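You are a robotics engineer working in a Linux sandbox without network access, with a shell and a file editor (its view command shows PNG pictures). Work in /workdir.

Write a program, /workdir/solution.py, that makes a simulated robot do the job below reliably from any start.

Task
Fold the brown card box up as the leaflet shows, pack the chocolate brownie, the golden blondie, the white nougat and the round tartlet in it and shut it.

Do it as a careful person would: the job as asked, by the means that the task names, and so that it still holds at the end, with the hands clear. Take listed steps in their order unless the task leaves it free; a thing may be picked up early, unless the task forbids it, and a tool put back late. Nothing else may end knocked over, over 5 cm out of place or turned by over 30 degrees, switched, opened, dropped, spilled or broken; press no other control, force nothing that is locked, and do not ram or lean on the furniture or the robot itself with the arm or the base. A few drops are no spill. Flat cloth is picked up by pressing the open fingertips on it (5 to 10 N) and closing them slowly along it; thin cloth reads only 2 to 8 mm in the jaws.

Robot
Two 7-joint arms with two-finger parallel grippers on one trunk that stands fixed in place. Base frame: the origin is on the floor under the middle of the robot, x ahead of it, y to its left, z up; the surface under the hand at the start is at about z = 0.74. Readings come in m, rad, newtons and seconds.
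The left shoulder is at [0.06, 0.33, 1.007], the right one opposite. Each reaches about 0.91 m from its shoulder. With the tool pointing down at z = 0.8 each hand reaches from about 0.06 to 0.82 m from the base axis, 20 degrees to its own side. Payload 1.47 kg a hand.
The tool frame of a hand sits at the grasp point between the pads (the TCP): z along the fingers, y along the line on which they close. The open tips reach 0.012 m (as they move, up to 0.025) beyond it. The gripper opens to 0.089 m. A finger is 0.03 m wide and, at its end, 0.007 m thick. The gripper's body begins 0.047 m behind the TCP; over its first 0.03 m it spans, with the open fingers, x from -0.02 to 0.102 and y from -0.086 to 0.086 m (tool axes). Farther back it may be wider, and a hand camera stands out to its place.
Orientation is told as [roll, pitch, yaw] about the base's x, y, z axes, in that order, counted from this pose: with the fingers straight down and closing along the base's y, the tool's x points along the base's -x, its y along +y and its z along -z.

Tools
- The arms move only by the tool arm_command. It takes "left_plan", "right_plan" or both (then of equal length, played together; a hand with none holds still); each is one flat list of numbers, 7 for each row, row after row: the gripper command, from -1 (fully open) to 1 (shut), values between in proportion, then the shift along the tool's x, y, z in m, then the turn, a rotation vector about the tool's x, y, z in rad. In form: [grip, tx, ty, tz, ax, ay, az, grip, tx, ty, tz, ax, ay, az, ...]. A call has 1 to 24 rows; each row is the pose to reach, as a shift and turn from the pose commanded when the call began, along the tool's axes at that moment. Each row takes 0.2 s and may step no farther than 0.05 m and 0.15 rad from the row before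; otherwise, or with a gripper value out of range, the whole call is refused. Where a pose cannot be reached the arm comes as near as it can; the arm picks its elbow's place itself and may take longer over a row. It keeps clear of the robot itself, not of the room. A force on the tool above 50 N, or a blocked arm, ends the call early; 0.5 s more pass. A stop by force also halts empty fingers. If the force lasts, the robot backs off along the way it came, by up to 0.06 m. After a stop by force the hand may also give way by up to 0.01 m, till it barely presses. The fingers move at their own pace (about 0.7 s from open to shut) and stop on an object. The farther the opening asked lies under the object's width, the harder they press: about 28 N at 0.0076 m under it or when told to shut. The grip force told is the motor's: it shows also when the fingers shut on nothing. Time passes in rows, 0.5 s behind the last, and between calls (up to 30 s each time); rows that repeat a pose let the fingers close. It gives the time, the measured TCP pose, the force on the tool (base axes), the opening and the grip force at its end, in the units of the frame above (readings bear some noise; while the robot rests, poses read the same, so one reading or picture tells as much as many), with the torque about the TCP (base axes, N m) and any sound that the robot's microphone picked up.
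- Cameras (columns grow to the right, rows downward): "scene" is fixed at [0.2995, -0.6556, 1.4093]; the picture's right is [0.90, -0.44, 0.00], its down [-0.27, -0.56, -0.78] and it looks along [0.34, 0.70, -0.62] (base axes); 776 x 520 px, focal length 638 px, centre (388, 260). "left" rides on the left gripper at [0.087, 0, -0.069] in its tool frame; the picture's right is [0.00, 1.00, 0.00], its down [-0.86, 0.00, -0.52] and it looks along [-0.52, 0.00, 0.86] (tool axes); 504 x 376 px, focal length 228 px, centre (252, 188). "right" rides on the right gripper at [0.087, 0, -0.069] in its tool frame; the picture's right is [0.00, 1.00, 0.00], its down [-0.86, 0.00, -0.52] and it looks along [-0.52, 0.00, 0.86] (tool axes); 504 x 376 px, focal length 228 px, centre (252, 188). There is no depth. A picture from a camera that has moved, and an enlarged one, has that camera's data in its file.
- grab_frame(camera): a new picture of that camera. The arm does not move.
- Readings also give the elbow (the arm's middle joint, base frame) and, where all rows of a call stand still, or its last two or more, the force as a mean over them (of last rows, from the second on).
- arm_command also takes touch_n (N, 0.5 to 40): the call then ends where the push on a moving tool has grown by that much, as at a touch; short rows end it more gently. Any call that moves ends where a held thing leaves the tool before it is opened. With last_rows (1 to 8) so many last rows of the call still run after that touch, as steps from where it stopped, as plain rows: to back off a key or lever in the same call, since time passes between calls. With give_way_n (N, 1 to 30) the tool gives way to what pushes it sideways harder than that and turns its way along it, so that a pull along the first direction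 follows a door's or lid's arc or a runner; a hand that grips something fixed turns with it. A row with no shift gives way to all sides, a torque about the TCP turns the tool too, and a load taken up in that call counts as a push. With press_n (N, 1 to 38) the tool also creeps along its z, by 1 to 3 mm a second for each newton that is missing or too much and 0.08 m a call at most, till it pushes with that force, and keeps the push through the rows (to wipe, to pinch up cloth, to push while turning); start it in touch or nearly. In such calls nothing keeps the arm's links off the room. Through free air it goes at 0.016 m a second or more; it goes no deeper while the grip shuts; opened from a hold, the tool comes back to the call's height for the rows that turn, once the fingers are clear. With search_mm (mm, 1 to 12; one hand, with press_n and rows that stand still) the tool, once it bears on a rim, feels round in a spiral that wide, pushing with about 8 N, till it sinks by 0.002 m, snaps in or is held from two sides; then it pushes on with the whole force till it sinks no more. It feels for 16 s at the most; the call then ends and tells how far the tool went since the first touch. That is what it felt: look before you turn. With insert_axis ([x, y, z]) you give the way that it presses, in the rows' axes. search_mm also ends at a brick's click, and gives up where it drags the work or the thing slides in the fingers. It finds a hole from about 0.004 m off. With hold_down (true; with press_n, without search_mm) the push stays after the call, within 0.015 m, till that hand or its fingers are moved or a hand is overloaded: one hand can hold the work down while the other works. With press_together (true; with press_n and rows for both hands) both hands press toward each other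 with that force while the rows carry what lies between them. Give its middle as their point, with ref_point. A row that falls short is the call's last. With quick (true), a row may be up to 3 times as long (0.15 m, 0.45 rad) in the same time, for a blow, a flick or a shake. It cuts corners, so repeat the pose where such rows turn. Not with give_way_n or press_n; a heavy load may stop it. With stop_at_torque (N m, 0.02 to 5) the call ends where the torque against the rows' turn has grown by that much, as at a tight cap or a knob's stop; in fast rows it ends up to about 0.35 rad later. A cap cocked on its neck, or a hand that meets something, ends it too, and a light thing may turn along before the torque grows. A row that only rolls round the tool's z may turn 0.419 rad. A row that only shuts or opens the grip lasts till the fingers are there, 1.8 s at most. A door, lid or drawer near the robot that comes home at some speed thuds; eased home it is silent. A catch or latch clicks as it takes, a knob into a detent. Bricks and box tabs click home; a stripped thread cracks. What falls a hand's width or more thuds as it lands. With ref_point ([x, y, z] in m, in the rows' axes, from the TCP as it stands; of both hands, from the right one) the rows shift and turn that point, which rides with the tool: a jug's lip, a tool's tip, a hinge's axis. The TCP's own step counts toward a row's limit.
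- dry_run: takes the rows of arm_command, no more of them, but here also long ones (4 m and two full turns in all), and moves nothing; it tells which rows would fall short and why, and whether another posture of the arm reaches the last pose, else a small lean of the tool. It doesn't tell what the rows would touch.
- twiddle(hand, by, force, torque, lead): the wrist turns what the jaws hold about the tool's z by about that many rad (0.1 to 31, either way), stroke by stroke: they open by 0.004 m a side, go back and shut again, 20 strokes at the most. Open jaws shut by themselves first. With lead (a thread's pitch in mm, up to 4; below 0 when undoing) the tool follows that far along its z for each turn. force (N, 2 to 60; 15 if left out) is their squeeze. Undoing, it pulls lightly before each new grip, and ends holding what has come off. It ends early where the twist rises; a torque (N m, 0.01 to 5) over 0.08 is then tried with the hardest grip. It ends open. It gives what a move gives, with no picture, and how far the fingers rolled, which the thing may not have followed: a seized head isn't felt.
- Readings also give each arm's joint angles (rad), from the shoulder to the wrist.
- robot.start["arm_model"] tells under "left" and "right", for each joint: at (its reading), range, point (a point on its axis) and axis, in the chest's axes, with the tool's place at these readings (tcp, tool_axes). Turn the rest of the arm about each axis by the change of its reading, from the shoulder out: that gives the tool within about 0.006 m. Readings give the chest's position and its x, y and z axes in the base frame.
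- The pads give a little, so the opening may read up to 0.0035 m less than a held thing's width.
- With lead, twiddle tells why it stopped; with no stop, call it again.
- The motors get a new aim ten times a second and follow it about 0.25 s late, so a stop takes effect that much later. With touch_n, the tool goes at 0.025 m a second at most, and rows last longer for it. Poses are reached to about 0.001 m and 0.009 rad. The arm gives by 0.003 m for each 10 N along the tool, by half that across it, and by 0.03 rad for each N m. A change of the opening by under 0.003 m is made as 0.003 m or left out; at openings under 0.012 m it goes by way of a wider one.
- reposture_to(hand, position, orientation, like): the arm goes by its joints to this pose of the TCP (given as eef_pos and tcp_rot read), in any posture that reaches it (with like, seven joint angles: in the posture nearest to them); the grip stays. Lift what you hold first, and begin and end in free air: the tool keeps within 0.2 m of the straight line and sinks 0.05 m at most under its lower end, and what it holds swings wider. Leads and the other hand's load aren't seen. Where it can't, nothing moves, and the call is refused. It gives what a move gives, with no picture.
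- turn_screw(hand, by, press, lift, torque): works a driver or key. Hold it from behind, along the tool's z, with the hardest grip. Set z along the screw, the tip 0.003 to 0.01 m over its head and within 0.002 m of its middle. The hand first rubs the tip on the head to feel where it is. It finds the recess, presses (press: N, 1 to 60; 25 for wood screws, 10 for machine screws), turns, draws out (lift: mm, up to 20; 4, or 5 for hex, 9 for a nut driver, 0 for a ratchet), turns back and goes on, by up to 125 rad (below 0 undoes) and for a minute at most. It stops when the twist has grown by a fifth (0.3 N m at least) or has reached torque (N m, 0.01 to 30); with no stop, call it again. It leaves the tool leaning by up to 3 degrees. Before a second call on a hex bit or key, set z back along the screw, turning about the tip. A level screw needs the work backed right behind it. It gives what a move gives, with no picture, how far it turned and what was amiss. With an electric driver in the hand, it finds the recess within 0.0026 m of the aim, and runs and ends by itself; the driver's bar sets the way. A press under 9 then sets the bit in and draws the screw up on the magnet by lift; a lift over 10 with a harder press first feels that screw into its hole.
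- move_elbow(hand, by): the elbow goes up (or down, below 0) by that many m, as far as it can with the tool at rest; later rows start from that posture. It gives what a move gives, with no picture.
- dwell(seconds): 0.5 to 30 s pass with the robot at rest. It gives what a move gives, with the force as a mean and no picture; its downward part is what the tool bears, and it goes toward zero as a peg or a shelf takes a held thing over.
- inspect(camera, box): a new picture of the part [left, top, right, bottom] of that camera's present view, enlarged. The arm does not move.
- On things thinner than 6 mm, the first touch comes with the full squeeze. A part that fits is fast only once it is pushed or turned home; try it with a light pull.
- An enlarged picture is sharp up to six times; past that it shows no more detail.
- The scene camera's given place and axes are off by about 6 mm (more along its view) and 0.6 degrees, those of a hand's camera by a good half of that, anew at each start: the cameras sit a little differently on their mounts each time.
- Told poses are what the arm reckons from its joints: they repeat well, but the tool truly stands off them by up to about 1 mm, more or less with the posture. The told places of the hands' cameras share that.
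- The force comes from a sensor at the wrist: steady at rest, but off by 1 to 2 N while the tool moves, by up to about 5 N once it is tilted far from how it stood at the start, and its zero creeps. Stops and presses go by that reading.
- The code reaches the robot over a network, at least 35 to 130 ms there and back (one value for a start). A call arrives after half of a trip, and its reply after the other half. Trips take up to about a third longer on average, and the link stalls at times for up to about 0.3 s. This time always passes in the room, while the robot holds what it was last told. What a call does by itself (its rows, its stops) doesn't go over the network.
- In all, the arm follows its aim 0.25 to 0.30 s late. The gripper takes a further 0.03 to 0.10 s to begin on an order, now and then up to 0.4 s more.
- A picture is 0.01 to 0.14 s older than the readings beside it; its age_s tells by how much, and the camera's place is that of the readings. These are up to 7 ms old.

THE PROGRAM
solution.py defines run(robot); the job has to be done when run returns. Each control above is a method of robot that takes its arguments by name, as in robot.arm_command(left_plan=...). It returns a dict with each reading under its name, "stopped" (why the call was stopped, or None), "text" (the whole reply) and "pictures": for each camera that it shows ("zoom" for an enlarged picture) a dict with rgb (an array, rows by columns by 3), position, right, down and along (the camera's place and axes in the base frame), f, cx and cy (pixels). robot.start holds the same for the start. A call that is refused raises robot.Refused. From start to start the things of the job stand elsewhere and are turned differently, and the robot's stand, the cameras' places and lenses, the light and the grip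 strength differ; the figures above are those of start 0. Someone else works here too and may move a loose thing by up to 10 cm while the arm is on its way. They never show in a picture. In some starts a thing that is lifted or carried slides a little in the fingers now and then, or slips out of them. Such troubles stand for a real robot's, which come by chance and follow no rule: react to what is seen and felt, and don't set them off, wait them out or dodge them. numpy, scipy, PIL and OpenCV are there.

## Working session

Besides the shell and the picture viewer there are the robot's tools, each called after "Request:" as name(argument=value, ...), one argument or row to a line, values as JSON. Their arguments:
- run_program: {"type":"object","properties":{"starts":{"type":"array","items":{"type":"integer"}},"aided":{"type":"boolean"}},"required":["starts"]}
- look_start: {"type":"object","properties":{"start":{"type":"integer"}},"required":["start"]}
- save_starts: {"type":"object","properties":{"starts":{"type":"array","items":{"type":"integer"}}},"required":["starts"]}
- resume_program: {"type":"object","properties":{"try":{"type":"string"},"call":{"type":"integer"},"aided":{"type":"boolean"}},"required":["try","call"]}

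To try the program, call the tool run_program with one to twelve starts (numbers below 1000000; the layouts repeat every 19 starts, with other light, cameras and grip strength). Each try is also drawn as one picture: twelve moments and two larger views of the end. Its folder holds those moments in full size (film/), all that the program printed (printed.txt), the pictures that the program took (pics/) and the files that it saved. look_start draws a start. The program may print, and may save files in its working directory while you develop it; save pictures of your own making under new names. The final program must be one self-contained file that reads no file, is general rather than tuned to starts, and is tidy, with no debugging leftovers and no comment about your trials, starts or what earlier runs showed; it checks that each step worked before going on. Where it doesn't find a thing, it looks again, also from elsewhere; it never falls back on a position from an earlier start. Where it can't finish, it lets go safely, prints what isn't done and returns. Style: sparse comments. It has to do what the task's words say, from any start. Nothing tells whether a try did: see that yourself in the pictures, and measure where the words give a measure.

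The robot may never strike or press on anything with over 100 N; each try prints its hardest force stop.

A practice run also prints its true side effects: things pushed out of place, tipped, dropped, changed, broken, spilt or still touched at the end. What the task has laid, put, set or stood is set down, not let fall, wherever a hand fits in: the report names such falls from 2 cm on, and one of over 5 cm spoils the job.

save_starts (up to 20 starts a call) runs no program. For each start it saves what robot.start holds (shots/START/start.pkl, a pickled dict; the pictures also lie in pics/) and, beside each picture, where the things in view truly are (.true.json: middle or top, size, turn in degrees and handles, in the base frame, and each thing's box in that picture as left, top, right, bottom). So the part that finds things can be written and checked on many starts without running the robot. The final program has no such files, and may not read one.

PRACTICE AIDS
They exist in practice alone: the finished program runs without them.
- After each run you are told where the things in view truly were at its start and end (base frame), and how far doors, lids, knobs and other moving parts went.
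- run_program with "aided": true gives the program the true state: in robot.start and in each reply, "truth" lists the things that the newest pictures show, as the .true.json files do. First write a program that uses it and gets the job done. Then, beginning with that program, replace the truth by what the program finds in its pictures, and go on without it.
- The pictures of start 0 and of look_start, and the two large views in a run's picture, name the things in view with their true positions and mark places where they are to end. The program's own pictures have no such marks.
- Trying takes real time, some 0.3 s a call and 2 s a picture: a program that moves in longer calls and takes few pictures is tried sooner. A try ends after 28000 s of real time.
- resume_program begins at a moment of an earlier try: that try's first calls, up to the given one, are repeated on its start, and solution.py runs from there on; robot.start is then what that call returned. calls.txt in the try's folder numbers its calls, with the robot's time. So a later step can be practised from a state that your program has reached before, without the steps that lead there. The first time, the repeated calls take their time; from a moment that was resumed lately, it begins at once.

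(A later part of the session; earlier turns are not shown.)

```bash
cd /workdir && cat dev/a4.py
```

```text
# Finding things

PARKED = {'left': (vec(0.44, 0.2, 1.0), upright(0), OPEN), 'right': (vec(0.42, -0.46, 1.0), upright(0), OPEN)}


class Box(Frame):
    """The base of the box, its folds so far, the free room around it and where the bakes were last seen."""

    def __init__(self):
        super().__init__((0.55, -0.15, TABLE), -100)
        self.folds, self.bakes = {}, {}
        self.edge = self.far = self.side = self.floor = None


def apart(F, G):
    return norm(F.o - G.o) + 0.002 * abs(F.yaw - G.yaw)


def overview(g, **places):
    R = lean_to(-X, 30) @ upright(0)
    g.settle(**{h: (vec(*p, 1.1), R, OPEN) for h, p in places.items()})
    return [g.look(h) for h in places]


def find_box(g, B):
    for place in ((0.44, -0.2), (0.36, -0.3), (0.5, -0.1), (0.36, -0.1)):
        view, = overview(g, right=place)
        F, fit = refine([view], search(view, B.folds, (place[0] + 0.09, place[1] + 0.04), 0.3, np.arange(-280, 80, 2)), B.folds)
        if fit > 0.4:
            return B.put(F.o, F.yaw)
    raise Failed('the box is not to be seen')


def find_bake(g, name, view=None):
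    for place in ((0.44, 0.2), (0.36, 0.3), (0.5, 0.1), (0.4, 0.0)):
        view = view or overview(g, left=place)[0]
        F, fit = spot_bake(view, name, (0.55, place[1]), 0.3)
        if fit > 0.58:
            return F
        view = None
    raise Failed(f'the {name} is not to be seen')


def survey(g, B):
    for h, y in zip(HANDS, (0.25, -0.3)):
        g.reposture(h, (0.45, y, 1.0), upright(0))
    views = overview(g, left=(0.44, 0.2), right=(0.44, -0.2))
    B.edge, B.far = free_depth(views)
    B.bakes = {name: find_bake(g, name, views[0]) for name in BAKES}
    B.side = min(F.o[1] for F in B.bakes.values()) - 0.08
    find_box(g, B)


def above(B, hands=HANDS, camera=0, height=0.3):
    middle = B.at((0, -0.025 if 'lid' in B.folds else 0.02, 0))
    return {h: looking(middle + Y * y, camera, height, 10) for h, y in zip(hands, (0.12, -0.12))}


def calibrate(g, B):
    for _ in range(3):
        views = []
        for camera, height in ((55, 0.24), (-60, 0.22), (0, 0.3)):
            g.travel(**above(B, HANDS, camera, height))
            views += [(h, g.look(h)) for h in HANDS]
        F, mounts, fit = fit_mounts(views, B)
        if fit > 0.6:
            g.mount = mounts
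            return B.put(F.o, F.yaw)
        g.settle(left=PARKED['left'])
        find_box(g, B)
    raise Failed('the views of the blank do not agree')


def locate(views, B):
    """The best fit near the last place or anywhere around it; the walls leave the place along them open, so that is tried in steps."""
    guesses = B, search(views[0], B.folds, B.o, 0.12, B.yaw + np.arange(-40, 41, 2))
    fits = [refine(views, Frame(F.at(Y * y), F.yaw), B.folds) for F in guesses for y in np.linspace(-0.033, 0.033, 7)]
    return max(fits, key=lambda found: found[1] - min(0.12, 5 * apart(found[0], B)))


def view_box(g, B, hands=HANDS):
    """Look at the box from above and note where it is; gives the views."""
    for _ in range(4):
        g.settle(**above(B, hands))
        views = [g.look(h) for h in hands]
        F, fit = locate(views, B)
        if fit < 0.35:
            g.settle(left=PARKED['left'])
            find_box(g, B)
            g.settle(right=PARKED['right'])
            continue
        off = apart(F, B)
        B.put(F.o, F.yaw)
        if off < 0.04:
            return views
    raise Failed('the box cannot be made out from above')


def approach(g, B, poses, hands=HANDS):
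    """Take the hands to their poses over the box, and after it if it has been moved meanwhile."""
    for _ in range(3):
        g.travel(**poses())
        was, (F, fit) = Frame(B.o, B.yaw), refine([g.look(h) for h in hands], B, B.folds)
        if fit > 0.4 and apart(F, B) < 0.008:
            return
        view_box(g, B, hands)
        if apart(was, B) < 0.005:
            return g.travel(**poses())
        if 'front' not in B.folds:
            bring(g, B)
            view_box(g, B)
    raise Failed('the box does not stay in its place')


# Sliding the blank to where both hands can work on it

def work_place(B):
    """Lid away from the robot and clear of the board, with the far ear in the left arm's reach."""
    x, y = max(B.edge + 0.2, min(0.52, B.far - 0.32)), min(-0.13, B.side - 0.18)
    reach = math.sqrt(0.748 ** 2 - (y - 0.26) ** 2) - 0.08
    return Frame((min(x, max(reach, B.edge + 0.11)), y, TABLE), float(np.interp(x, (0.43, 0.52, 0.64), (-112, -100, -95))))


def way_to(B, goal, share):
    """Frames along a share of the way, shifted off the board and the leaflet."""
    out = [Frame(B.o, B.yaw)]
    for t in np.linspace(0, share, 9):
        F = pinned(MIDDLE, B.at(MIDDLE) * (1 - t) + goal.at(MIDDLE) * t, B.yaw + (goal.yaw - B.yaw) * t)
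        over = F.at(OUTLINE).max(0) - (max(B.far, goal.o[0] + 0.32) - 0.01, B.side - 0.01, np.inf)
        out.append(Frame(F.o - np.maximum(over, 0), F.yaw))
    return out


def pick_spots(B, frames):
    """Two small flat panels, far apart, that stay on the table and in reach."""
    spots = [hinge + way * PANELS[name][3] / 2 for name, (hinge, way, _, normal) in unfold(B.folds).items()
             if (name in ('inner', 'tuck') or name[0] in ('ear', 'wing')) and normal[2] > 0.99]
    best = -np.inf, None
    for a in spots:
        for b in spots:
            P, Q = (np.array([F.at(s)[:2] for F in frames]) for s in (a, b))
            far = np.array([np.linalg.norm(p - SHOULDER[h], axis=1) for h, p in zip(HANDS, (P, Q))])
            span, beside = norm(a - b), (P - Q)[:, 1].min()
            way = np.linalg.norm(np.diff([P, Q], axis=1), axis=2).sum(1).max()
            fits = 0.3 < far.min() and far.max() < 0.8 and np.r_[P, Q][:, 0].min() > B.edge + 0.025
            if fits and span > 0.19 and beside > 0.05 and way < 0.22:
                best = max(best, (min(span, 0.3) + min(beside, 0.2) - 2 * max(0, far.max() - 0.68), (a, b)), key=lambda c: c[0])
    return best[1]


def fingertip(h, p):
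    """The pose that sets the edge of the shut fingers on p."""
    away = vec(*(p[:2] - SHOULDER[h]), 0)
    R = lean_to(-away, np.interp(norm(away), (0.6, 0.8), (10, 27))) @ upright(heading(away))
    return p + R[:, 0] * HALF_FINGER - R[:, 2] * tip_reach(0), R, 0


def drag(g, B, goal):
    for share in (1, 0.8, 0.65, 0.5, 0.4, 0.3, 0.2, 0.12):
        frames = way_to(B, goal, share)
        spots = pick_spots(B, frames)
        if spots:
            break
    else:
        raise Failed('the blank is out of reach')
    at = lambda F, z: {h: fingertip(h, F.at(s) + Z * z) for h, s in zip(HANDS, spots)}
    g.travel(**at(B, 0.1))
    g.go({h: [pose] for h, pose in at(B, 0.012).items()}, step=0.025)
    zero = {h: g.force(h) for h in HANDS}
    g.go({h: [pose] for h, pose in at(B, 0.001).items()}, step=0.004)
    lead = {}
    for h, pose in at(B, 0).items():
        g.bear(h, -8 * Z, zero[h])
        lead[h] = g.cmd[h][0] - pose[0]
    for F, G in zip(frames, frames[1:]):
        start, end = at(F, 0), at(G, 0)
        n = math.ceil(max(norm(end[h][0] - start[h][0]) for h in HANDS) / 0.012)
        if n:
            ways = {}
            for h in HANDS:
                (p, _, _), (q, R, _) = start[h], end[h]
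                lead[h] += g.give(h, Z * (g.force(h) - zero[h] - 8 * Z)) * 0.7
                pull = g.give(h, 3 * (q - p) / max(norm(q - p), 0.01))
                turn = Rot.from_matrix(R @ g.cmd[h][1].T).as_rotvec()
                ways[h] = [(p + (q - p) * t + lead[h] + pull, Rot.from_rotvec(turn * t).as_matrix() @ g.cmd[h][1], 0) for t in shares(n)]
            g.go(ways)
            if max(norm((g.force(h) - zero[h])[:2]) for h in HANDS) > 14:
                break
    g.go({h: [(g.pose(h)[0] + Z * z, None, None) for z in (0.004, 0.1)] for h in HANDS})


def bring(g, B):
    goal = work_place(B)
    for _ in range(12):
        if abs(goal.yaw - B.yaw) < 5 and (np.abs(goal.o - B.o) < (0.011, 0.025, 1)).all():
            return
        drag(g, B, goal)
        g.settle(left=PARKED['left'])
        find_box(g, B)
    raise Failed('the blank does not slide to its place')
```

```bash
cd /workdir && cat dev/a5.py
```

```text
# Side walls and ears

HAND_OF = {-1: 'left', 1: 'right'}
UNSURE = 45


def hold(g, B, h, spot, R, force):
    g.move(h, B.pose((*spot, 0.010), R, 0), step=0.025)
    zero = g.force(h)
    g.move(h, B.pose((*spot, 0.002), R, 0), step=0.004)
    g.bear(h, B.R @ force, zero)


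def let_go(g, h, height=0.1):
    p = g.pose(h)[0]
    g.move(h, (p + Z * 0.002, None, None), (vec(p[0], p[1], TABLE + height), None, None), step=0.015)


def crease_in(g):
    """Card keeps more of a fold that is held for a while."""
    g.wait(6)


def holding(side):
    return (-side * 0.035, 0.0), lean_to(-side * X, 20) @ upright(90 + 90 * side)


class Crease:
    """A crease on the table and the hand that works on the panel beyond it."""

    def __init__(self, g, B, h, point, out, length, camera):
        self.g, self.B, self.h, self.point, self.out, self.length, self.camera = g, B, h, point, out, length, camera

    def pad(self, u, z, tilt, w=0.04):
        return self.B.pose(self.point + self.out * u + Z * z, lean_to(self.out, tilt) @ upright(self.camera), w, self.out)

    def face(self, a, r, tilt):
        return self.pad(r * cos(a) + CARD / 2 * sin(a), r * sin(a) + CARD / 2 * (1 - cos(a)), tilt)

    def ready(self, z):
        return self.pad(self.length + 0.008, z, 5, 0.07)

    def lift(self, top, push=18, spring=4.4):
        """Press a pad against the flat panel's edge and carry the edge up by friction."""
        g, h, L, out = self.g, self.h, self.length, self.B.R @ self.out
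        for _ in range(3):
            g.move(h, self.ready(0.007), step=0.025)
            zero = g.force(h)
            g.move(h, self.ready(-0.001), step=0.004)
            g.bear(h, -3 * Z, zero, 1.5)
            g.shift(h, -0.012 * out, step=0.004)
            first = -push * out - 3 * Z
            g.bear(h, first, zero, 1.5)
            (p, R, w), way = g.cmd[h], []
            for a in (0.5, 1, 2, *range(4, top + 1, 3)):
                force = -push * (cos(a) * out + sin(a) * Z) + spring * min(1, a / 12) * (cos(a) * Z - sin(a) * out)
                way.append((p + L * ((cos(a) - 1) * out + sin(a) * Z) + g.give(h, force - first), R, w))
            g.move(h, *way, step=0.02)
            carried = norm(g.force(h) - zero) > 6
            g.move(h, self.ready(L * sin(top)), step=0.01)
            if carried:
                return
        raise Failed('the edge of a wall slips off the finger')


def raise_side(g, B, side):
    h, other, (spot, R) = HAND_OF[side], HAND_OF[-side], holding(side)
    c = Crease(g, B, h, vec(side * HALF_X, 0, 0), side * X, WALL, 90)
    approach(g, B, lambda: {other: B.pose((*spot, 0.09), R, 0), h: c.ready(0.08)})
    hold(g, B, other, spot, R, (side * 6, 0, -32))
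    if B.folds.get(('side', side), 0) < 14:
        c.lift(44)
    g.move(h, c.pad(WALL + 0.012, 0.005, 25))
    g.move(h, c.pad(0.03, 0.010, 25), c.face(60, 0.028, 25), step=0.006)
    g.move(h, *[c.face(a, 0.03, 20) for a in np.linspace(70, 152, 8)], step=0.008)
    crease_in(g)
    g.move(h, *[c.face(a, 0.03, 20) for a in (110, 90, 70, 50)], c.pad(0.035, 0.075, 20, 0.05))
    let_go(g, other)
    B.folds['side', side] = UNSURE
    return gauge(view_box(g, B), B, ('side', side), range(14, 100, 2)) > 70


def fold_ear(g, B, side, end):
    """Push the ear in with the back of a finger, then wipe it round onto its wall."""
    h, tight, clear = HAND_OF[side], 0.03 if end < 0 else 0.019, 0.068 if end < 0 else 0.058
    up, inward = vec(side * cos(85), 0, sin(85)), vec(-side * sin(85), 0, cos(85))
    R = lean_to(-Y, 15 if end > 0 else 0) @ upright(90)
    hinge = vec(side * HALF_X, end * (EAR_Y + 0.002), CARD / 2)

    def outer(n, t, z=0.009):
        return B.pose(hinge + (-side * n, end * t, z), lean_to(side * X, 10) @ R, 0.04, side * X)

    def inner(n, t, w, height=0.026):
        return B.pose(hinge + end * t * Y + up * height + inward * n, lean_to(side * X, 5) @ R, w, inward)

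    g.move(h, outer(-0.022, 0.042, 0.085), outer(-0.022, 0.042), step=0.02)
    g.move(h, outer(0.015, 0.038), outer(0.036, 0.021), STAY, STAY, step=0.008)
    g.move(h, outer(0.015, clear, 0.015), inner(0.022, clear, 0.05), step=0.015)
    g.move(h, inner(0.026, 0.005, 0.05), inner(0.026, -0.032, 0.04), inner(tight - CARD / 2, -0.032, tight), STAY, step=0.008)
    crease_in(g)
    g.move(h, inner(0.03, -0.03, 0.032), inner(0.03, 0.02, 0.032), inner(0.022, 0.04, 0.04), inner(0.015, 0.04, 0.04, 0.085), step=0.012)


def fold_ears(g, B, side):
    h, other, (spot, R) = HAND_OF[side], HAND_OF[-side], holding(side)
    approach(g, B, lambda: {other: B.pose((*spot, 0.09), R, 0), h: B.pose((side * 0.1, 0, 0.1), upright(90), 0.06)})
    hold(g, B, other, spot, R, (0, 0, -15))
    for end in (-1, 1):
        if B.folds.get(('ear', side, end), 0) < 74:
            fold_ear(g, B, side, end)
    let_go(g, other)
    views = view_box(g, B)
    gauge(views, B, ('side', side), range(50, 100, 2))
    return min([gauge(views, B, ('ear', side, end), range(40, 116, 3)) for end in (-1, 1)]) >= 74


# The front wall, rolled over the ears until its tabs click into the slots

def raise_front(g, B):
    h, spot, R = 'left', (0.005, 0.045), lean_to(X + Y / 2, 22) @ upright(0)
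    edge = Crease(g, B, h, vec(0, -HALF_Y - 0.048, 0), -Y, 0.0485, 180)
    for _ in range(3):
        g.travel(left=edge.ready(0.1))
        approach(g, B, lambda: dict(left=edge.ready(0.1), right=B.pose((*spot, 0.09), R, 0)))
        overhang = B.edge + 0.2 - B.o[0]
        if overhang < 0.012:
            break
        hold(g, B, 'right', spot, R, (0, 0, -8))
        g.shift('right', X * overhang + g.give('right', 3 * X), step=0.012)
        let_go(g, 'right')
        B.put(B.o + X * overhang, B.yaw)
        view_box(g, B)
    hold(g, B, 'right', spot, R, (0, -6, -32))
    edge.lift(55)
    c = Crease(g, B, h, vec(-0.035, -HALF_Y, 0), -Y, 0.0965, 180)
    g.move(h, c.pad(0.11, 0.005, 25))
    zero = g.force(h)
    g.move(h, c.pad(0.080, 0.009, 25), step=0.006)
    g.move(h, *[c.pad(0.076 * cos(a), 0.076 * sin(a), 25, 0.03) for a in range(15, 105, 8)], step=0.012)
    g.move(h, *[c.pad(-0.003 + 0.034 * cos(a), 0.053 + 0.034 * sin(a), 25, 0.025) for a in (135, 150, 165, 180)], step=0.006)
    return norm(g.force(h) - zero) > 2.5


def roll_front(g, B):
    h, clicks = 'left', g.clicks

    def finger(y, z, tilt, w):
        return B.pose((-0.035, y - HALF_Y, z), lean_to(-Y, tilt) @ lean_to(-X, 8) @ upright(180), w, Y)

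    g.move(h, finger(0.040, 0.056, 15, 0.003), STAY, STAY, finger(0.039, 0.055, -3, 0.003))
    g.move(h, *[finger(0.038, 0.054, -6, w) for w in np.linspace(0.01, 0.066, 8)], STAY)
    g.move(h, finger(0.038, 0.052, 25, 0.066), finger(0.037, 0.050, 30, 0.044), step=0.003)
    let_go(g, 'right')
    for y, z in ((0.036, 0.042), (0.034, 0.035), (0.030, 0.028), (0.023, 0.022), (0.014, 0.018), (0.007, 0.014), (0, 0.01)):
        across = vec(y + 0.002, max(0, z - 0.026))
        g.move(h, finger(y, z, heading(across), norm(across)), STAY, step=0.006)
    on_rim = lambda z: B.pose((0.045, 0.004 - HALF_Y, z), lean_to(X, 15) @ upright(0), 0)
    g.travel(right=on_rim(0.09))
    g.move('right', on_rim(0.056))
    zero = g.force('right')
    with suppress(Failed):
        for _ in range(18):
            missing = 44.5 - norm(g.force('right') - zero)
            if missing < 1.5:
                break
            g.shift('right', min(1, missing / 8) * (g.give('right', -4 * Z) * (1, 1, 0) - 0.003 * Z), step=0.002)
        crease_in(g)
    let_go(g, 'right', 0.12)
    g.move(h, (None, None, 0.035), STAY, STAY)
    g.shift(h, Z * 0.1)
    B.folds.update({'front': 90, 'rim': 87, 'inner': 93, ('side', -1): 89, ('side', 1): 89, ('ear', -1, -1): 90, ('ear', 1, -1): 90})
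    return g.clicks >= clicks + 2
```

```bash
cd /workdir && cat dev/a6.py dev/a7.py dev/dbg.py
```

```text
# Back wall, lid wings and tuck flap: the left hand tips the tray up, the right one bends each flap

REST = 45


def lid_axes(back, lid):
    """The lid's crease, the way along the lid and its inward normal."""
    hinge, way, _, normal = unfold({'back': back, 'lid': lid})['lid']
    return hinge, way, normal


def slanted(out, along, slant):
    """Tool axes for a pinch on a flap, the hand's back turned from the flap's way toward `along`."""
    back, camera = out * cos(slant) + along * sin(slant), along * cos(slant) - out * sin(slant)
    return np.column_stack([camera, np.cross(-back, camera), -back])


def on_front(B, w=0.0, off=0.0):
    R = lean_to(-X, 30) @ upright(0)
    return B.pose(vec(-0.03, 0.003 - HALF_Y, 0.018) - R[:, 2] * off, R, w)


def on_wing(B, side, back, fold, w=0.0, off=0.0):
    o, along, inward = lid_axes(back, 0)
    out = side * X * cos(fold) + inward * sin(fold)
    R = slanted(out, along, 45)
    return B.pose(o + side * LID_X * X + along * 0.092 + out * 0.021 - R[:, 2] * off, R, w)


def on_tuck(B, back, fold, w=0.0, off=0.0):
    o, along, inward = lid_axes(back, 0)
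    out = along * cos(fold) + inward * sin(fold)
    R = slanted(out, X, 25)
    return B.pose(o + along * LID + out * 0.016 - R[:, 2] * off, R, w)


class Tray:
    """The tray in the left hand. Its state: x and y of the front wall's foot, yaw, and how far it is tipped forward."""

    def __init__(self, g, B):
        self.g, self.B, self.state = g, B, vec(*B.at(TOE)[:2], B.yaw, 0)

    def frame(self):
        x, y, yaw, tip = self.state
        return pinned(TOE, (x, y, TABLE), yaw, tip)

    def check(self):
        if not 0.005 < self.g.width('left') < 0.014:
            raise Failed('the tray is not held')

    def carry(self, goal, right=None, start=(), end=()):
        """Move the tray while the right hand, on a flap, takes its folds from `start` to `end`."""
        self.check()
        a, b = np.r_[self.state, start], np.r_[goal, end]
        ways = {'left': [], 'right': []} if right else {'left': []}
        for t in shares(max(2, math.ceil(np.abs((b - a) / (0.02, 0.02, 5, 5, 5, 5)[:len(a)]).max()))):
            now = a + (b - a) * t
            self.state = now[:4]
            ways['left'].append(on_front(self.frame()))
            if right:
                ways['right'].append(right(self.frame(), *now[4:]))
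        self.B.put(pinned(TOE, (*goal[:2], TABLE), goal[2]).o, goal[2])
        self.g.go(ways)
        self.check()

    def pinch(self, at):
        g, F = self.g, self.frame()
        p, R, w = at(F, 0.08, 0.06)
        g.travel(right=(p + Z * 0.03, R, w))
        g.move('right', (p, R, w), at(F, 0.08, 0), step=0.025)
        g.move('right', *[at(F, w, 0) for w in (0.065, 0.05, 0.035, 0.02, 0)], STAY, STAY, STAY)
        if not 0.0015 < g.width('right') < 0.006:
            raise Failed('a flap of the lid is not in the fingers')

    def unpinch(self, at):
        F = self.frame()
        self.g.move('right', at(F, 0.03, 0), STAY, STAY, at(F, 0.03, 0.09))
        self.g.shift('right', Z * 0.06)

    def bend_back(self, x, y):
        first, back = (min(x + 0.03, max(x, self.B.far - 0.4)), y, -115), REST if 'back' in self.B.folds else -3
        self.carry((*first, 0))
        self.carry((*first, max(0, 42 - back)))
        self.pinch(lambda F, w, off: on_wing(F, 1, back, 10, w, off))
        wall = lambda F, fold: on_wing(F, 1, fold, 10)
        self.carry((*first, 0), wall, [back], [90])
        self.B.folds['back'] = 40
        crease_in(self.g)
        self.carry((x, y, -100, 30), wall, [90], [REST])

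    def bend_wing(self, side):
        wing = lambda F, fold: on_wing(F, side, REST, fold)
        self.carry(self.state, wing, [10], [95])
        self.B.folds['wing', side] = 54
        crease_in(self.g)
        self.carry(self.state, wing, [95], [57])
        self.unpinch(lambda F, w, off: on_wing(F, side, REST, 57, w, off))

    def bend_tuck(self, *place):
        self.carry((*place, 40))
        self.pinch(lambda F, w, off: on_tuck(F, REST, 5, w, off))
        self.carry((*place, 10), on_tuck, [REST, 5], [REST, 75])
        self.carry((*place, 0), on_tuck, [REST, 75], [42, 120])
        self.B.folds['tuck'] = 70
        crease_in(self.g)
        self.carry((*place, 0), on_tuck, [42, 120], [42, 70])
        self.unpinch(lambda F, w, off: on_tuck(F, 42, 70, w, off))


def bend_flaps(g, B):
    x, y = max(B.edge + 0.04, min(0.42, B.far - 0.4)), min(-0.15, B.side - 0.1)
    view_box(g, B)
    g.settle(right=PARKED['right'])
    approach(g, B, lambda: dict(left=on_front(B, 0.035, 0.11)), ['left'])
    g.move('left', on_front(B, 0.035), step=0.02)
    g.move('left', on_front(B), STAY, STAY, STAY)
    tray = Tray(g, B)
    try:
        if ('wing', 1) not in B.folds:
            tray.bend_back(x, y)
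            tray.bend_wing(1)
        if ('wing', -1) not in B.folds:
            tray.carry((x, -0.25, -85, 38))
            tray.pinch(lambda F, w, off: on_wing(F, -1, REST, 10, w, off))
            tray.bend_wing(-1)
        if 'tuck' not in B.folds:
            tray.bend_tuck(x, min(y, -0.18), -95)
    except Failed:
        g.back_off('right')
        tray.carry((*tray.state[:3], 0))
        raise
    tray.carry((min(x, max(0.42, B.edge + 0.012)), min(-0.15, B.side - 0.125), -105, 0))
    g.move('left', on_front(B, 0.03), STAY, STAY, on_front(B, 0.03, 0.09))
    g.settle(right=PARKED['right'])
    B.floor = floor_view(view_box(g, B, ['left'])[0], B)
    return True


# Packing

PLACES = dict(zip(BAKES, ((0.034, 0.033), (-0.034, 0.033), (0.034, -0.027), (-0.034, -0.027))))
GRASP, GRIP = lean_to(-Y, 15) @ upright(90), (0, 0, 0.006)


def grasp_frame(F, name, others):
    """The bake's frame, turned so that the fingers keep clear of its neighbours and the arm reaches it."""
    size, is_round, _ = BAKES[name]
    easy = heading(F.o[:2] - SHOULDER['left']) - 90

    def merit(G):
        room = [norm((G.at((s * (size / 2 + 0.012), 0, 0)) - p)[:2]) for s in (-1, 1) for p in others]
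        return min(room + [0.055]) - 0.00005 * abs(G.yaw - easy)

    return max((Frame(F.o, wrap(F.yaw + a, easy, 180)) for a in range(0, 180, 15 if is_round else 90)), key=merit)


def hover_over(g, B, name):
    F, others = B.bakes[name], []
    for _ in range(6):
        G = grasp_frame(F, name, others)
        g.travel(left=G.pose((0, 0, 0.07), GRASP, OPEN))
        view = g.look('left')
        F, fit = max((spot_bake(view, name, F.o, 0.12, foot) for foot in (BOARD, FLOOR)), key=lambda found: found[1])
        if fit < 0.55:
            F = find_bake(g, name)
            continue
        others = [N.o for N, fit in (spot_bake(view, n, F.o, 0.08, F.o[2]) for n in BAKES if n != name)
                  if fit > 0.5 and norm(N.o - F.o) > 0.04]
        B.bakes[name] = grasp_frame(F, name, others)
        if norm((F.o - G.o)[:2]) < 0.012 and abs(B.bakes[name].yaw - G.yaw) < 20:
            return B.bakes[name]
    raise Failed(f'the {name} cannot be made out from near by')


def reach_round(g, B, name):
    """Set the open fingers down on both sides of a bake and feel for the board; gives the bake's frame on what it lies on."""
    w = BAKES[name][0] + 0.018
    for _ in range(4):
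        F = hover_over(g, B, name)
        F.o[2] = BOARD
        g.move('left', F.pose((0, 0, 0.045), GRASP, w), STAY, STAY, F.pose((0, 0, 0.036), GRASP, w), step=0.015)
        if not g.move('left', F.pose((0, 0, 0.008), GRASP, w), step=0.004, touch_n=3):
            if not g.move('left', F.pose((0, 0, 0), GRASP, w), step=0.001, touch_n=3):
                F.o[2] = FLOOR
            g.move('left', F.pose(GRIP, GRASP, w))
            G, fit = spot_bake(g.look('left'), name, F.o, 0.008, F.o[2])
            if fit > 0.3 and norm(G.o - F.o) < 0.006:
                return F
        g.shift('left', Z * 0.06, step=0.015)
    raise Failed(f'the fingers do not get round the {name}')


def pack_bake(g, B, name):
    h, size, place = 'left', BAKES[name][0], vec(*PLACES[name], 0)
    F, w, R = reach_round(g, B, name), size - 0.007, lean_to(-np.sign(place[0]) * X, 6) @ GRASP
    g.move(h, *[F.pose(GRIP, GRASP, v) for v in np.linspace(size + 0.01, w, 5)], STAY, STAY)
    with suppress(Failed):
        g.move(h, F.pose((0, 0, 0.02), GRASP, w), F.pose((0, 0, TABLE + 0.066 - F.o[2]), GRASP, w), step=0.012, holding=True)
        g.move(h, *g.swing(h, B.pose((-0.14, place[1], 0.068), R, w)), B.pose(place + 0.068 * Z, R, w), STAY, holding=True)
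    with suppress(Failed):
        g.shift(h, Z * (B.pose(0.014 * Z, R, w)[0] - g.cmd[h][0]), step=0.005, touch_n=4, holding=True)
    B.bakes[name] = Frame((*(g.pose(h)[0] + g.pose(h)[1][:, 2] * tip_reach(w))[:2], FLOOR), split(g.pose(h)[1])[1] - 90)
    g.move(h, (None, None, size + 0.005), STAY, STAY)
    g.shift(h, -0.075 * g.cmd[h][1][:, 2], step=0.015)
    floor = floor_view(view_box(g, B, [h])[0], B)
    at = landed(B.floor, floor)
    if at is None:
        return False
    B.bakes[name].o[:2] = B.at(at)[:2]
    if norm(at - place) > 0.018:
        return False
    B.floor = floor
    return True


# Shutting

LID_EDGES = [('wing', -1), ('wing', 1), 'tuck']


def astride(B, side, back, lid, w, rise=0.0):
    """A hand over the lid's side edge: its inner fingertip on the lid, the outer one beside the wing."""
    o, along, inward = lid_axes(back, lid)
    touch = o + along * LID - Z * 0.015 if back + lid < 90 else o + along * (LID - 0.02)
    R = lean_to(side * X, 38) @ upright(90 - 10 * side)
    return B.pose(touch - inward * CARD / 2 + vec(side * 0.047, 0.015, rise), R, w, -side * X)


def before_front(B, y, z):
    R = lean_to(-Y, 40) @ upright(90)
    return B.pose(vec(0.02, y, z) - R[:, 0] * HALF_FINGER, R, 0.078)


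def raise_lid(g, B):
    approach(g, B, lambda: dict(left=before_front(B, -0.11, 0.12), right=astride(B, 1, 30, 0, 0.08, 0.13)))
    g.go({'left': [before_front(B, -0.095, 0.04), before_front(B, -0.079, 0.04)], 'right': [astride(B, 1, 30, 0, 0.08)]}, step=0.02)
    g.move('right', *[astride(B, 1, 30 + 60 * t, 8 * t, 0.08) for t in np.linspace(0, 1, 10)])
    g.move('right', *[astride(B, 1, 90, a, 0.08) for a in range(12, 45, 4)])
    crease_in(g)
    g.move('right', *[astride(B, 1, 90, a, 0.08) for a in (40, 36)])
    B.folds.update(back=88, lid=36)


def wings_in(g, B):
    view_box(g, B)
    raise_lid(g, B)
    p, R, w = astride(B, -1, 90, 36, 0.08)
    g.move('left', before_front(B, -0.11, 0.06), B.pose((-0.15, -0.14, 0.1), lean_to(-X - Y, 25) @ upright(90), 0.08),
           (p + B.R @ (-0.03, 0.02, 0.04), R, w))
    g.move('left', astride(B, -1, 90, 36, 0.08), step=0.015)

    def both(*steps):
        g.go({h: [(p + g.give(h, B.R @ X * -side * push), R, w)
                  for lid, opening, push in steps for p, R, w in [astride(B, side, 90, lid, opening)]]
              for side, h in HAND_OF.items()})

    both(*[(36, w, push) for w, push in ((0.072, 0), (0.064, 1), (0.058, 2), (0.053, 4), (0.048, 6), (0.048, 6), (0.048, 6))],
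         *[(a, 0.048, 6) for a in np.linspace(37, 70, 16)])
    crease_in(g)
    both((70, 0.052, 3), (70, 0.058, 0), (70, 0.064, 0))
    g.go({h: [(g.cmd[h][0] + B.R @ (side * 0.03, 0, 0.1), None, None)] for side, h in HAND_OF.items()}, step=0.02)
    B.put(B.at(-0.02 * Y), B.yaw)
    B.folds.update({'back': 91, 'lid': 68, ('wing', -1): 87, ('wing', 1): 87})
    return gauge(view_box(g, B), B, 'lid', range(40, 92), LID_EDGES) > 60


def behind_back(B, gap, z):
    return B.pose((0, HALF_Y + CARD / 2 + HALF_FINGER + gap, z), lean_to(X, 5) @ upright(90), 0.07)


def over_tuck(B, lid, ahead, rise=0.0, lean=40, w=0.026):
    """The left hand over the lid's front edge: one fingertip on the lid, the other before the tuck."""
    o, along, _ = lid_axes(90, lid)
    tip = o + along * LID + vec(0, 0.0185 - ahead, rise + CARD / 2 + 0.0185 * along[2] / along[1])
    return B.pose(tip, lean_to(-Y, lean) @ upright(0), w, Y)


def tuck_in(g, B):
    """Bend the tuck in behind the front wall and, without leaving the lid, press that down."""
    lid = min(B.folds['lid'], 75)
    approach(g, B, lambda: dict(right=behind_back(B, 0.02, 0.15), left=over_tuck(B, lid + 2, 0.06, 0.08)))
    stop = behind_back(B, -0.001, 0.015)
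    g.go({'right': [behind_back(B, 0.02, 0.015), stop], 'left': [over_tuck(B, lid, 0.06, 0.004)]}, step=0.02)
    g.move('left', over_tuck(B, lid, 0.02, 0.004), step=0.008)
    g.stiffly(left=over_tuck(B, lid + 2, -0.005), right=stop)
    lead = g.cmd['left'][0] - over_tuck(B, lid + 2, -0.005)[0]
    g.move('left', *[(over_tuck(B, a, -0.005)[0] + lead, None, None) for a in np.linspace(lid + 3, 80, 4)], step=0.004)
    g.go({'left': [over_tuck(B, 81, -0.005, 0, lean, w) for lean, w in ((35, 0.03), (28, 0.033), (22, 0.04), (20, 0.048), (20, 0.055))],
          'right': [behind_back(B, 0.02, 0.02), behind_back(B, 0.03, 0.06)]}, step=0.008)
    g.move('left', over_tuck(B, 96, -0.005, 0, 20, 0.055), step=0.004, touch_n=8)
    crease_in(g)
    g.shift('left', Z * 0.04, step=0.008)
    B.folds.update(lid=89, tuck=91)
    views = view_box(g, B)
    return gauge(views, B, 'lid', range(60, 94), LID_EDGES) > 85 and showing(views, B, B.folds, ['rim']) > 0.3


def shut_lid(g, B):
    return (B.folds.get('lid', 0) > 60 or wings_in(g, B)) and tuck_in(g, B)


def front_wall(g, B):
    return raise_front(g, B) and roll_front(g, B)


def lay_out(g, B):
    survey(g, B)
    bring(g, B)
    calibrate(g, B)
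    return True


def finish(g, B):
    g.settle(**PARKED)
    return True


STEPS = [('laying the blank out', 2, lay_out),
         ('raising the right wall', 3, raise_side, 1),
         ('raising the left wall', 3, raise_side, -1),
         ('folding the left ears in', 3, fold_ears, -1),
         ('folding the right ears in', 3, fold_ears, 1),
         ('locking the front wall', 2, front_wall),
         ('bending the lid up', 3, bend_flaps),
         *[(f'packing the {name}', 3, pack_bake, name) for name in BAKES],
         ('shutting the lid', 3, shut_lid),
         ('taking the hands away', 1, finish)]


def run(robot):
    g, B = Rig(robot), Box()
    for i, (title, tries, step, *args) in list(enumerate(STEPS))[begin(g, B):]:
        mark(g, B, i, title)
        if i > LAST:
            break
        for _ in range(tries):
            try:
                if verdict(step(g, B, *args)):
                    break
                why = 'it does not hold'
            except (Failed, robot.Refused) as error:
                why = error
                print('FAIL', why, file=TRACE)
                g.withdraw()
        else:
            print(f'Not done: {title} ({why}) and what follows it.')
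            break
    mark(g, B, 99, 'end')


import pickle, inspect, json
np.set_printoptions(precision=4, suppress=True, linewidth=200)
SEEN, ANG, SHOTS, DBG = {}, {}, [], dict(n=0, step=0, B=None)
try: TRACE = open('trace.txt', 'w', buffering=1)
except OSError: TRACE = open('/dev/null', 'w')
NAMES = {'front': 'front wall', 'rim': 'wall top', 'inner': 'inner wall', 'back': 'back wall', 'lid': 'lid', 'tuck': 'lid flap'}
for s_, n_ in ((-1, 'left'), (1, 'right')):
    NAMES.update({('side', s_): n_ + ' side', ('wing', s_): n_ + ' lid wing', ('ear', s_, -1): n_ + ' front ear', ('ear', s_, 1): n_ + ' back ear'})
def truth(r):
    T = {t['name'].replace('brown card box ', ''): t for t in r.get('truth', [])}
    SEEN.update(T); return T
def true_frame(T):
    b = T.get('brown card box')
    if not b: return None
    pts = [((0, 0), b['centre'][:2])] + [(p, T[k]['pivot'][:2]) for k, p in (('front wall', (0, -HALF_Y)), ('back wall', (0, HALF_Y)), ('left side', (-HALF_X, 0)), ('right side', (HALF_X, 0))) if k in T and 'pivot' in T[k]]
    f = lambda x: np.r_[np.concatenate([Frame((*x[:2], 0), x[2]).at((*p, 0))[:2] - q for p, q in pts]), (x[2] - b['yaw']) * 0.001]
    x = least_squares(f, [*b['centre'][:2], b['yaw']]).x
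    return Frame((*x[:2], TABLE), wrap(x[2], -100))
def where():
    st = [f for f in inspect.stack(0) if f.function not in ('where', 'note', 'call', 'go', 'move', 'shift', 'travel', 'look', 'wait', '<lambda>', '<genexpr>', '<listcomp>', 'run', 'look_kept', 'locate', 'settle', 'reposture', 'rise') and f.filename.endswith('solution.py')]
    return '<'.join(f'{f.function}:{f.lineno}' for f in st[:2])
def changes(T, every=False):
    out = []
    for k, v in sorted(T.items()):
        if 'now' in v and abs(v['now'] - (0 if every else ANG.get(k, 0))) > 1.5:
            out.append(f"{''.join(w[0] for w in k.split()) if ' ' in k else k}={v['now']:.0f}")
            if not every: ANG[k] = v['now']
        elif not every and (k in BAKES or k == 'brown card box') and 'centre' in v:
            now = np.r_[v['centre'], v['yaw'] * 0.001, v['tilt'] * 0.001]
            if k in ANG and np.abs(now - ANG[k]).max() > 0.0015: out.append(f"{k.split()[-1]}{v['centre']}{v['yaw']:.0f}/{v['tilt']}".replace(' ', ''))
            if k not in ANG or np.abs(now - ANG[k]).max() > 0.0015: ANG[k] = now
    return ' '.join(out)
class Spy:
    def __init__(s, robot): s.r = robot; s.start = robot.start; s.Refused = robot.Refused; truth(robot.start)
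    def __getattr__(s, name):
        def call(**k):
            r = getattr(s.r, name)(**k); DBG['n'] += 1; T = truth(r); DBG['reply'] = r
            if name != 'grab_frame':
                R = DBG['B'].R if DBG['B'] else np.eye(3); t = f"{DBG['n']} {where()} {changes(T)}"
                for h in HANDS:
                    F = np.array(r[h + '_ft_force']) @ R; q = np.array(r[h + '_joint angles'])
                    if np.abs(F).max() > 1.5 or r[h + '_grip_force'] > 0.7: t += f" |{h[0]}{np.round(F).astype(int).tolist()} w{r[h + '_grip_width']*1000:.1f} g{r[h + '_grip_force']:.1f}".replace(', ', ',')
                    if min((q - (-3.05, -2.02, -3.05, -0.05, -3.05, -1.66, -3.05)).min(), ((3.05, 2.06, 3.05, 3.16, 3.05, 3.1, 3.05) - q).min()) < 0.06: t += f" LIM{h[0]}{np.round(q, 1).tolist()}".replace(', ', ',')
                odd = [l[:150] for l in r['text'].split(chr(10)) if any(w in l for w in ('short', 'reach', 'heard'))] + [(r['stopped'] or '')[:90]] * bool(r['stopped'])
                print(t, *(['!!'] + odd) * bool(odd), file=TRACE)
            return r
        return call
_init = Rig.__init__
Rig.__init__ = lambda g, robot: _init(g, Spy(robot))
def look_kept(g, h):
    r = g.robot.grab_frame(camera=h); B = DBG['B']
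    SHOTS.append(dict(tag=f"{DBG['step']} {where()}", hand=h, pic={k: (np.array(v) if k == 'rgb' else v) for k, v in r['pictures'][h].items()}, truth=r.get('truth', []), w=g.width(h), mount=g.mount[h],
                      B=(B.o, B.yaw, dict(B.folds)), seen=dict(SEEN), hands={k: (*g.pose(k), g.width(k)) for k in HANDS}, n=DBG['n']))
    return View(r['pictures'][h], g.mount[h], g.width(h))
Rig.look = look_kept
def now_true(n):
    T = {t['name'].replace('brown card box ', ''): t for s in SHOTS[-n:] for t in s['truth']}
    return T, true_frame(T)
_locate = locate
def locate(views, B):
    F, fit = _locate(views, B); T, G = now_true(len(views))
    if G:
        print('   locate', where(), 'off %.1f' % (apart(F, B) * 1000), 'err', np.round(G.local(F.o)[:2] * 1000, 1), round(F.yaw - G.yaw, 1), 'f%.2f' % fit, file=TRACE)
        if apart(F, G) > 0.005 or fit < 0.4: print('   WRONG locate', round(apart(F, G) * 1000), round(fit, 2), file=TRACE)
    return F, fit
_gauge = gauge
def gauge(views, B, name, *a):
    angle = _gauge(views, B, name, *a); true = SEEN[NAMES[name]]['now']
    print('   gauge', NAMES[name], angle, 'true %.0f' % true, file=TRACE)
    if abs(angle - true) > (4 if name == 'lid' else 6): print('   WRONG gauge', NAMES[name], angle, round(true), file=TRACE)
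    return angle
_landed = landed
def landed(*a):
    at = _landed(*a); name = list(BAKES)[DBG['step'] - 7]; true = DBG['B'].local(SEEN[name]['centre'])
    print('   landed', at if at is None else np.round(at * 1000), 'true', np.round(true * 1000), file=TRACE)
    if CHEAT and (at is None) != (np.abs(true[:2]).max() > 0.07): print('   CHEAT landed', file=TRACE); return true if at is None else None
    return at
_spot = spot_bake
def spot_bake(view, name, middle, half, *a):
    F, fit = _spot(view, name, middle, half, *a)
    if half < 0.01:
        true = np.array(SEEN[name]['centre']); off = norm((true - middle)[:2])
        print('   bottom f%.2f' % fit, 'seen %.1f' % (norm(F.o - middle) * 1000), 'true %.1f' % (off * 1000), file=TRACE)
        if CHEAT and (off < 0.005) != (fit > 0.3 and norm(F.o - middle) < 0.005): print('   CHEAT bottom', file=TRACE); return Frame((*true[:2], F.o[2]), F.yaw), 1
    return F, fit
def verdict(ok):
    if not ok: print('FAIL check', file=TRACE)
    return ok
CHEAT = False
def mark(g, B, i, title):
    DBG.update(step=i, B=B); b = SEEN.get('brown card box', {})
    print(f"== {i} {title} call {DBG['n']} t={g.last['clock']:.0f}", changes(SEEN, True), b.get('centre'), b.get('yaw'), file=TRACE)
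    print('JOINTS', *[np.round(g.last[h + '_joint angles'], 1).tolist() for h in HANDS], file=TRACE)
    state = dict(i=i, n=DBG['n'], clock=g.last['clock'], B=[*B.o, B.yaw], folds=repr(B.folds), room=[B.edge, B.far, B.side], mount={h: list(m) for h, m in g.mount.items()}, w={h: g.cmd[h][2] for h in HANDS}, bakes={n: [*F.o, F.yaw] for n, F in B.bakes.items()})
    print('STATE', json.dumps(state, default=float), file=TRACE)
    pickle.dump(SHOTS, open('shots.pkl', 'wb'))
    if i == 99: print('t=%.0f' % g.last['clock'], changes(SEEN, True), *[np.round(B.local(SEEN[n]['centre']) * 1000).astype(int).tolist() for n in BAKES if n in SEEN])
def begin(g, B):
    DBG['B'] = B
    if not RESUME: return 0
    S = min(RESUME, key=lambda S: np.abs(np.array(S['key']) - np.r_[g.pose('left')[0], g.pose('right')[0]]).sum() if 'key' in S else abs(S['clock'] - g.last['clock']))
    B.put(S['B'][:3], S['B'][3]); B.folds = eval(S['folds']); B.edge, B.far, B.side = S['room']; g.mount = {h: np.array(m) for h, m in S['mount'].items()}; DBG['n'] = S['n']
    for h in HANDS: g.cmd[h][2] = S['w'][h]
    B.bakes = {n: Frame(v[:3], v[3]) for n, v in S['bakes'].items()}
    if 7 <= S['i'] <= 10: B.floor = floor_view(g.look('left'), B)
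    return S['i']
RESUME, LAST = [], 99
```

```bash
cd /workdir && ls runs | tail -30; grep -n '!!' runs/055_start13/trace.txt | cut -c1-260 | head -20; cat /tmp/e3.py; cat dev/sum.sh dev/ed.py
```

```text
050_start4
050_start8
051_start4
052_start1
052_start10
052_start12
052_start16
052_start2
052_start4
052_start6
052_start9
053_start6
054_start9
055_start10
055_start11
055_start13
055_start14
055_start15
055_start17
055_start18
055_start2
055_start3
055_start5
055_start6
055_start7
056_start14
056_start15
056_start18
056_start7
057_start15
208:207 roll_front:938<front_wall:1259 box[0.45,-0.171,0.741]-108/0 fw=90 iw=81 lfe=93 rfe=92 wt=28 |l[-1,0,3] w41.1 g0.9 |r[0,-1,0] w0.0 g20.1 !! stopped in row 2 (left hand): the held thing left the tool; the commanded pose is now the 
224:223 roll_front:948<front_wall:1259 iw=100 wt=80 |l[1,4,2] w9.6 g21.5 |r[6,-9,37] w0.0 g19.7 !! heard: click, click
232:231 crease_in:803<roll_front:949  |l[0,0,0] w9.6 g20.4 |r[-1,0,1] w0.0 g20.1 !! stopped (right hand): the force on the tool passed its limit at 50 N (the readings are fro
295:291 reach_round:1139<pack_bake:1151  !! stopped in row 7 (left hand): the force on the tool changed by as much as was asked; the c
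315:308 reach_round:1139<pack_bake:1151  !! stopped in row 7 (left hand): the force on the tool changed by as much as was asked; the c
335:325 reach_round:1139<pack_bake:1151  !! stopped in row 6 (left hand): the force on the tool changed by as much as was asked; the c
355:342 reach_round:1139<pack_bake:1151  !! stopped in row 6 (left hand): the force on the tool changed by as much as was asked; the c
401:389 tuck_in:1246<shut_lid:1255 lid=92 lf=88 |l[-2,-1,5] w54.8 g0.5 !! stopped in row 9 (left hand): the force on the tool changed by as much as was asked; the c
import sys; sys.path.insert(0,'/workdir/dev')
from trk import *
def top_view(view, F, half):
    return np.nan_to_num(view.sample(blur(view.grey, 1), F.at(grid((0, 0), half, 0.001, BAKE_TOP + 0.003))))
pos, neg = [], []
for run in ('052*','054*','055*'):
    last=None
    for s in shots(r'hover_over|^\d+ reach_round', run):
        if 'hover_over' in s['tag']: last=s; continue
        name=N[int(s['tag'].split()[0])-7]; t=last['T'].get(name); u=s['T'].get(name) or s['seen'][name]
        if not t: continue
        F=Frame((*t['centre'][:2],t['centre'][2]-0.01),0); moved=norm(np.subtract(t['centre'],u['centre']))
        a=top_view(view_of(last),F,0.016); v=View(s['pic'],s['mount'])
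        m=cv2.matchTemplate(top_view(v,F,0.022),a,cv2.TM_CCOEFF_NORMED)
        (pos if moved<0.004 else neg).append((round(float(m.max()),2),s['id'],name[-5:],round(moved*1000)))
        if moved<0.004:
            for d in (0.012,0.02,0.03,0.05):
                for ang in range(0,360,45):
                    m=cv2.matchTemplate(top_view(v,Frame(F.o+d*toward(ang),0),0.022),a,cv2.TM_CCOEFF_NORMED); neg.append((round(float(m.max()),2),s['id'],name[-5:],-round(d*1000)))
print(len(pos),sorted(pos)[:10]); print([n for n in neg if n[3]>0])
for d in (-12,-20,-30,-50): print(d,np.percentile([n[0] for n in neg if n[3]==d],[50,90,99,100]))
#!/bin/bash
# sum.sh run -> one compact block per start
for d in /workdir/runs/$1_start*; do echo "## ${d##*_} $(grep '^== 99' $d/trace.txt | cut -d' ' -f4- | cut -c1-150)"; 
awk '/^==/{s=$2} /FAIL|WRONG|!!/ && !/heard: click, click$/ && !/stopped in row [0-9]* .left hand.: the force on the tool changed/ {print s": "$0}' $d/trace.txt | sed -E 's/(left|right) hand out of reach, approached as far as the arm can/OOR-\1/; s/ +/ /g; s/\|[lr]\[[^|!]*//g; s/(brownie|blondie|tartlet|nougat|box)\[[^ ]* //g' | cut -c1-150 | uniq | head -${2:-8}; done
import os; os.chdir('/workdir/dev')
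def sub(f, old, new, count=1):
    s = open(f).read(); assert old in s, (f, old[:50]); open(f, 'w').write(s.replace(old, new) if count == 0 else s.replace(old, new, count))
def cut(f, a, b, new):
    s = open(f).read(); i = s.index(a); j = s.index(b, i + 1) if b else len(s); open(f, 'w').write(s[:i] + new + s[j:])
```

```bash
cd /workdir && for s in 15 18; do echo "--- $s"; cat runs/055_start$s/printed.txt | tail -5; grep -n 'pack_bake\|reach_round\|FAIL\|== ' runs/055_start$s/trace.txt | cut -c1-220 | sed -n '8,200p' | grep -n -B4 -A6 'left the tool' | head -50; done
```

```text
--- 15
t=722 bw=90 fw=89 iw=94 lbe=95 lfe=90 llw=88 ls=90 lid=92 lf=88 rbe=94 rfe=90 rlw=88 rs=90 wt=85 [35, 36, 13] [-35, 37, 13] [35, -23, 13] [-33, -26, 13]
3-287:283 reach_round:1137<pack_bake:1151 
4-288:284 reach_round:1138<pack_bake:1151 
5-289:285 reach_round:1139<pack_bake:1151  !! stopped in row 7 (left hand): the force on the tool changed by as much as was asked; the c
6-290:286 reach_round:1141<pack_bake:1151 
7:292:288 pack_bake:1152  !! stopped in row 7 (left hand): the held thing left the tool; the commanded pose is now the 
8-293:289 pack_bake:1152  |l[0,-1,2] w41.3 g2.7
9-294:290 pack_bake:1154 brownie[0.577,0.079,0.81]67/0 |l[0,-1,-1] w40.8 g2.5
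10-295:291 pack_bake:1155 brownie[0.448,-0.211,0.812]75/6 |l[0,0,-1] w40.8 g2.5
11-296:292 pack_bake:1157 brownie[0.449,-0.211,0.758]75/6 |l[0,0,-1] w40.8 g2.8
12-297:293 pack_bake:1159 brownie[0.448,-0.211,0.753]76/0
13-298:294 pack_bake:1160 
--
36-328:318 reach_round:1137<pack_bake:1151 
37-329:319 reach_round:1138<pack_bake:1151 
38-330:320 reach_round:1139<pack_bake:1151  !! stopped in row 8 (left hand): the force on the tool changed by as much as was asked; the c
39-331:321 reach_round:1141<pack_bake:1151 
40:333:323 pack_bake:1152  |l[0,-1,-1] w42.0 g2.1 !! stopped in row 7 (left hand): the held thing left the tool; the commanded pose is now the 
41-334:324 pack_bake:1152  |l[0,-1,-1] w41.5 g1.3
42-335:325 pack_bake:1154 nougat[0.497,0.119,0.81]60/0 |l[0,-1,-1] w41.5 g1.0
43-336:326 pack_bake:1155 nougat[0.391,-0.196,0.812]75/6 |l[0,0,-1] w41.5 g1.8
44-337:327 pack_bake:1157 nougat[0.391,-0.196,0.758]75/6 |l[0,-1,-1] w41.5 g0.8
45-338:328 pack_bake:1159 nougat[0.39,-0.196,0.753]75/0
46-339:329 pack_bake:1160 
--- 18
t=767 bw=90 fw=89 iw=94 lbe=95 lfe=90 llw=88 ls=90 lid=93 lf=88 rbe=95 rfe=90 rlw=88 rs=90 wt=86 [35, 36, 13] [-33, 41, 13] [35, -23, 13] [-33, -26, 13]
3-288:284 reach_round:1137<pack_bake:1151 
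4-289:285 reach_round:1138<pack_bake:1151 
5-290:286 reach_round:1139<pack_bake:1151  !! stopped in row 6 (left hand): the force on the tool changed by as much as was asked; the c
6-291:287 reach_round:1141<pack_bake:1151 
7:293:289 pack_bake:1152  |l[0,0,0] w42.2 g1.2 !! stopped in row 7 (left hand): the held thing left the tool; the commanded pose is now the 
8-294:290 pack_bake:1152  |l[0,0,0] w42.2 g1.4
9-295:291 pack_bake:1154 brownie[0.402,0.172,0.811]-8/0 |l[0,0,0] w42.2 g1.4
10-296:292 pack_bake:1155 brownie[0.518,-0.211,0.813]-15/6 |l[0,0,0] w42.2 g1.9
11-297:293 pack_bake:1157 brownie[0.518,-0.211,0.758]-15/6 |l[0,0,0] w42.2 g1.8
12-298:294 pack_bake:1159 brownie[0.518,-0.211,0.753]-14/0
13-299:295 pack_bake:1160 
--
20-309:302 reach_round:1137<pack_bake:1151 
21-310:303 reach_round:1138<pack_bake:1151 
22-311:304 reach_round:1139<pack_bake:1151  !! stopped in row 7 (left hand): the force on the tool changed by as much as was asked; the c
23-312:305 reach_round:1141<pack_bake:1151 
24:314:307 pack_bake:1152  |l[0,0,0] w42.2 g1.9 !! stopped in row 7 (left hand): the held thing left the tool; the commanded pose is now the 
25:315:308 pack_bake:1152  |l[0,0,0] w41.4 g1.4 !! stopped in row 1 (left hand): the held thing left the tool; the commanded pose is now the 
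26-316:309 pack_bake:1152  |l[0,0,0] w41.4 g1.1
27-317:310 pack_bake:1154 blondie[0.489,0.153,0.81]-19/0
28-318:311 holds:141<pack_bake:1155  |l[0,0,0] w41.4 g0.9
29-319:312 holds:141<pack_bake:1157  |l[0,0,0] w41.4 g1.3
30-320:313 pack_bake:1157 blondie[0.49,0.152,0.76]-19/0 |l[1,0,2] w41.4 g2.0
31-321:314 pack_bake:1159 
```

```bash
cd /workdir && cat dev/x1.py | head -70; for r in 056_start15 057_start15; do echo "-- $r"; head -c 2500 runs/$r/printed.txt; done
```

```text
def run(robot):
    g, B = Rig(robot), Box(); DBG['B'] = B
    g.reposture('left', (0.45, 0.25, 1.0), upright(0))
    view, = overview(g, left=(0.44, 0.2))
    B.bakes = {name: Frame((*SEEN[name]['centre'][:2], BOARD), SEEN[name]['yaw']) for name in BAKES}
    for name in list(BAKES)[2:]:
        size = BAKES[name][0]; F = reach_round(g, B, name)
        w = size - 0.007
        for rep in range(14):
            if rep % 2: g.move('left', *[F.pose(GRIP, GRASP, v) for v in np.linspace(size + 0.01, w, 5)])
            else: g.move('left', F.pose(GRIP, GRASP, w))
            out = [g.last] + [robot.grab_frame(camera='left') for _ in range(12)]
            print(name.split()[1][0], 'ramp' if rep % 2 else 'jump', *[f"{r['left_grip_width']*1000:.0f}:{r['left_grip_force']:.0f}" for r in out], '%.1fs' % (out[-1]['clock'] - out[0]['clock']), file=open('log.txt', 'a'))
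            g.move('left', F.pose(GRIP, GRASP, size + 0.018), STAY, STAY)
        g.shift('left', Z * 0.08)
-- 056_start15
brownie B 42.8:2.2!! 42.8:2.5! 43.9:1.0!! 43.2:1.9!!! 43.7:1.6 42.8:1.4 42.8:1.5 42.8:1.8 42.8:2.1 42.8:1.4 42.8:2.1 42.8:1.8
blondie C 42.4:3.5 42.4:2.6 42.0:2.0! 42.0:2.4 41.5:1.9 41.5:2.5 41.3:2.3 42.0:2.1 41.5:2.6 41.5:2.2 41.5:2.2 41.3:2.7
nougat D 43.7:1.8 43.7:2.0 42.8:1.9! 43.7:1.5 42.8:2.6 43.7:2.0 43.7:1.9 43.7:2.0 43.7:2.5 42.8:2.0 43.7:2.5 42.8:2.7
tartlet A 45.6:2.3! 46.0:2.3!! 44.4:2.6 46.0:1.2!! 45.1:2.3 46.4:2.1! 45.6:1.6! 53.2:1.8! 45.6:1.8! 45.6:1.7! 46.0:2.2! 45.6:2.1!
-- 057_start15
Traceback (most recent call last):
  File "solution.py", line 1427, in run
    print(name.split()[1][0], 'ramp' if rep % 2 else 'jump', *[f"{r['left_grip_width']*1000:.0f}:{r['left_grip_force']:.0f}" for r in out], '%.1fs' % (out[-1]['clock'] - out[0]['clock']), file=open('log.txt', 'a'))
                                                                  ~^^^^^^^^^^^^^^^^^^^
KeyError: 'left_grip_width'
```

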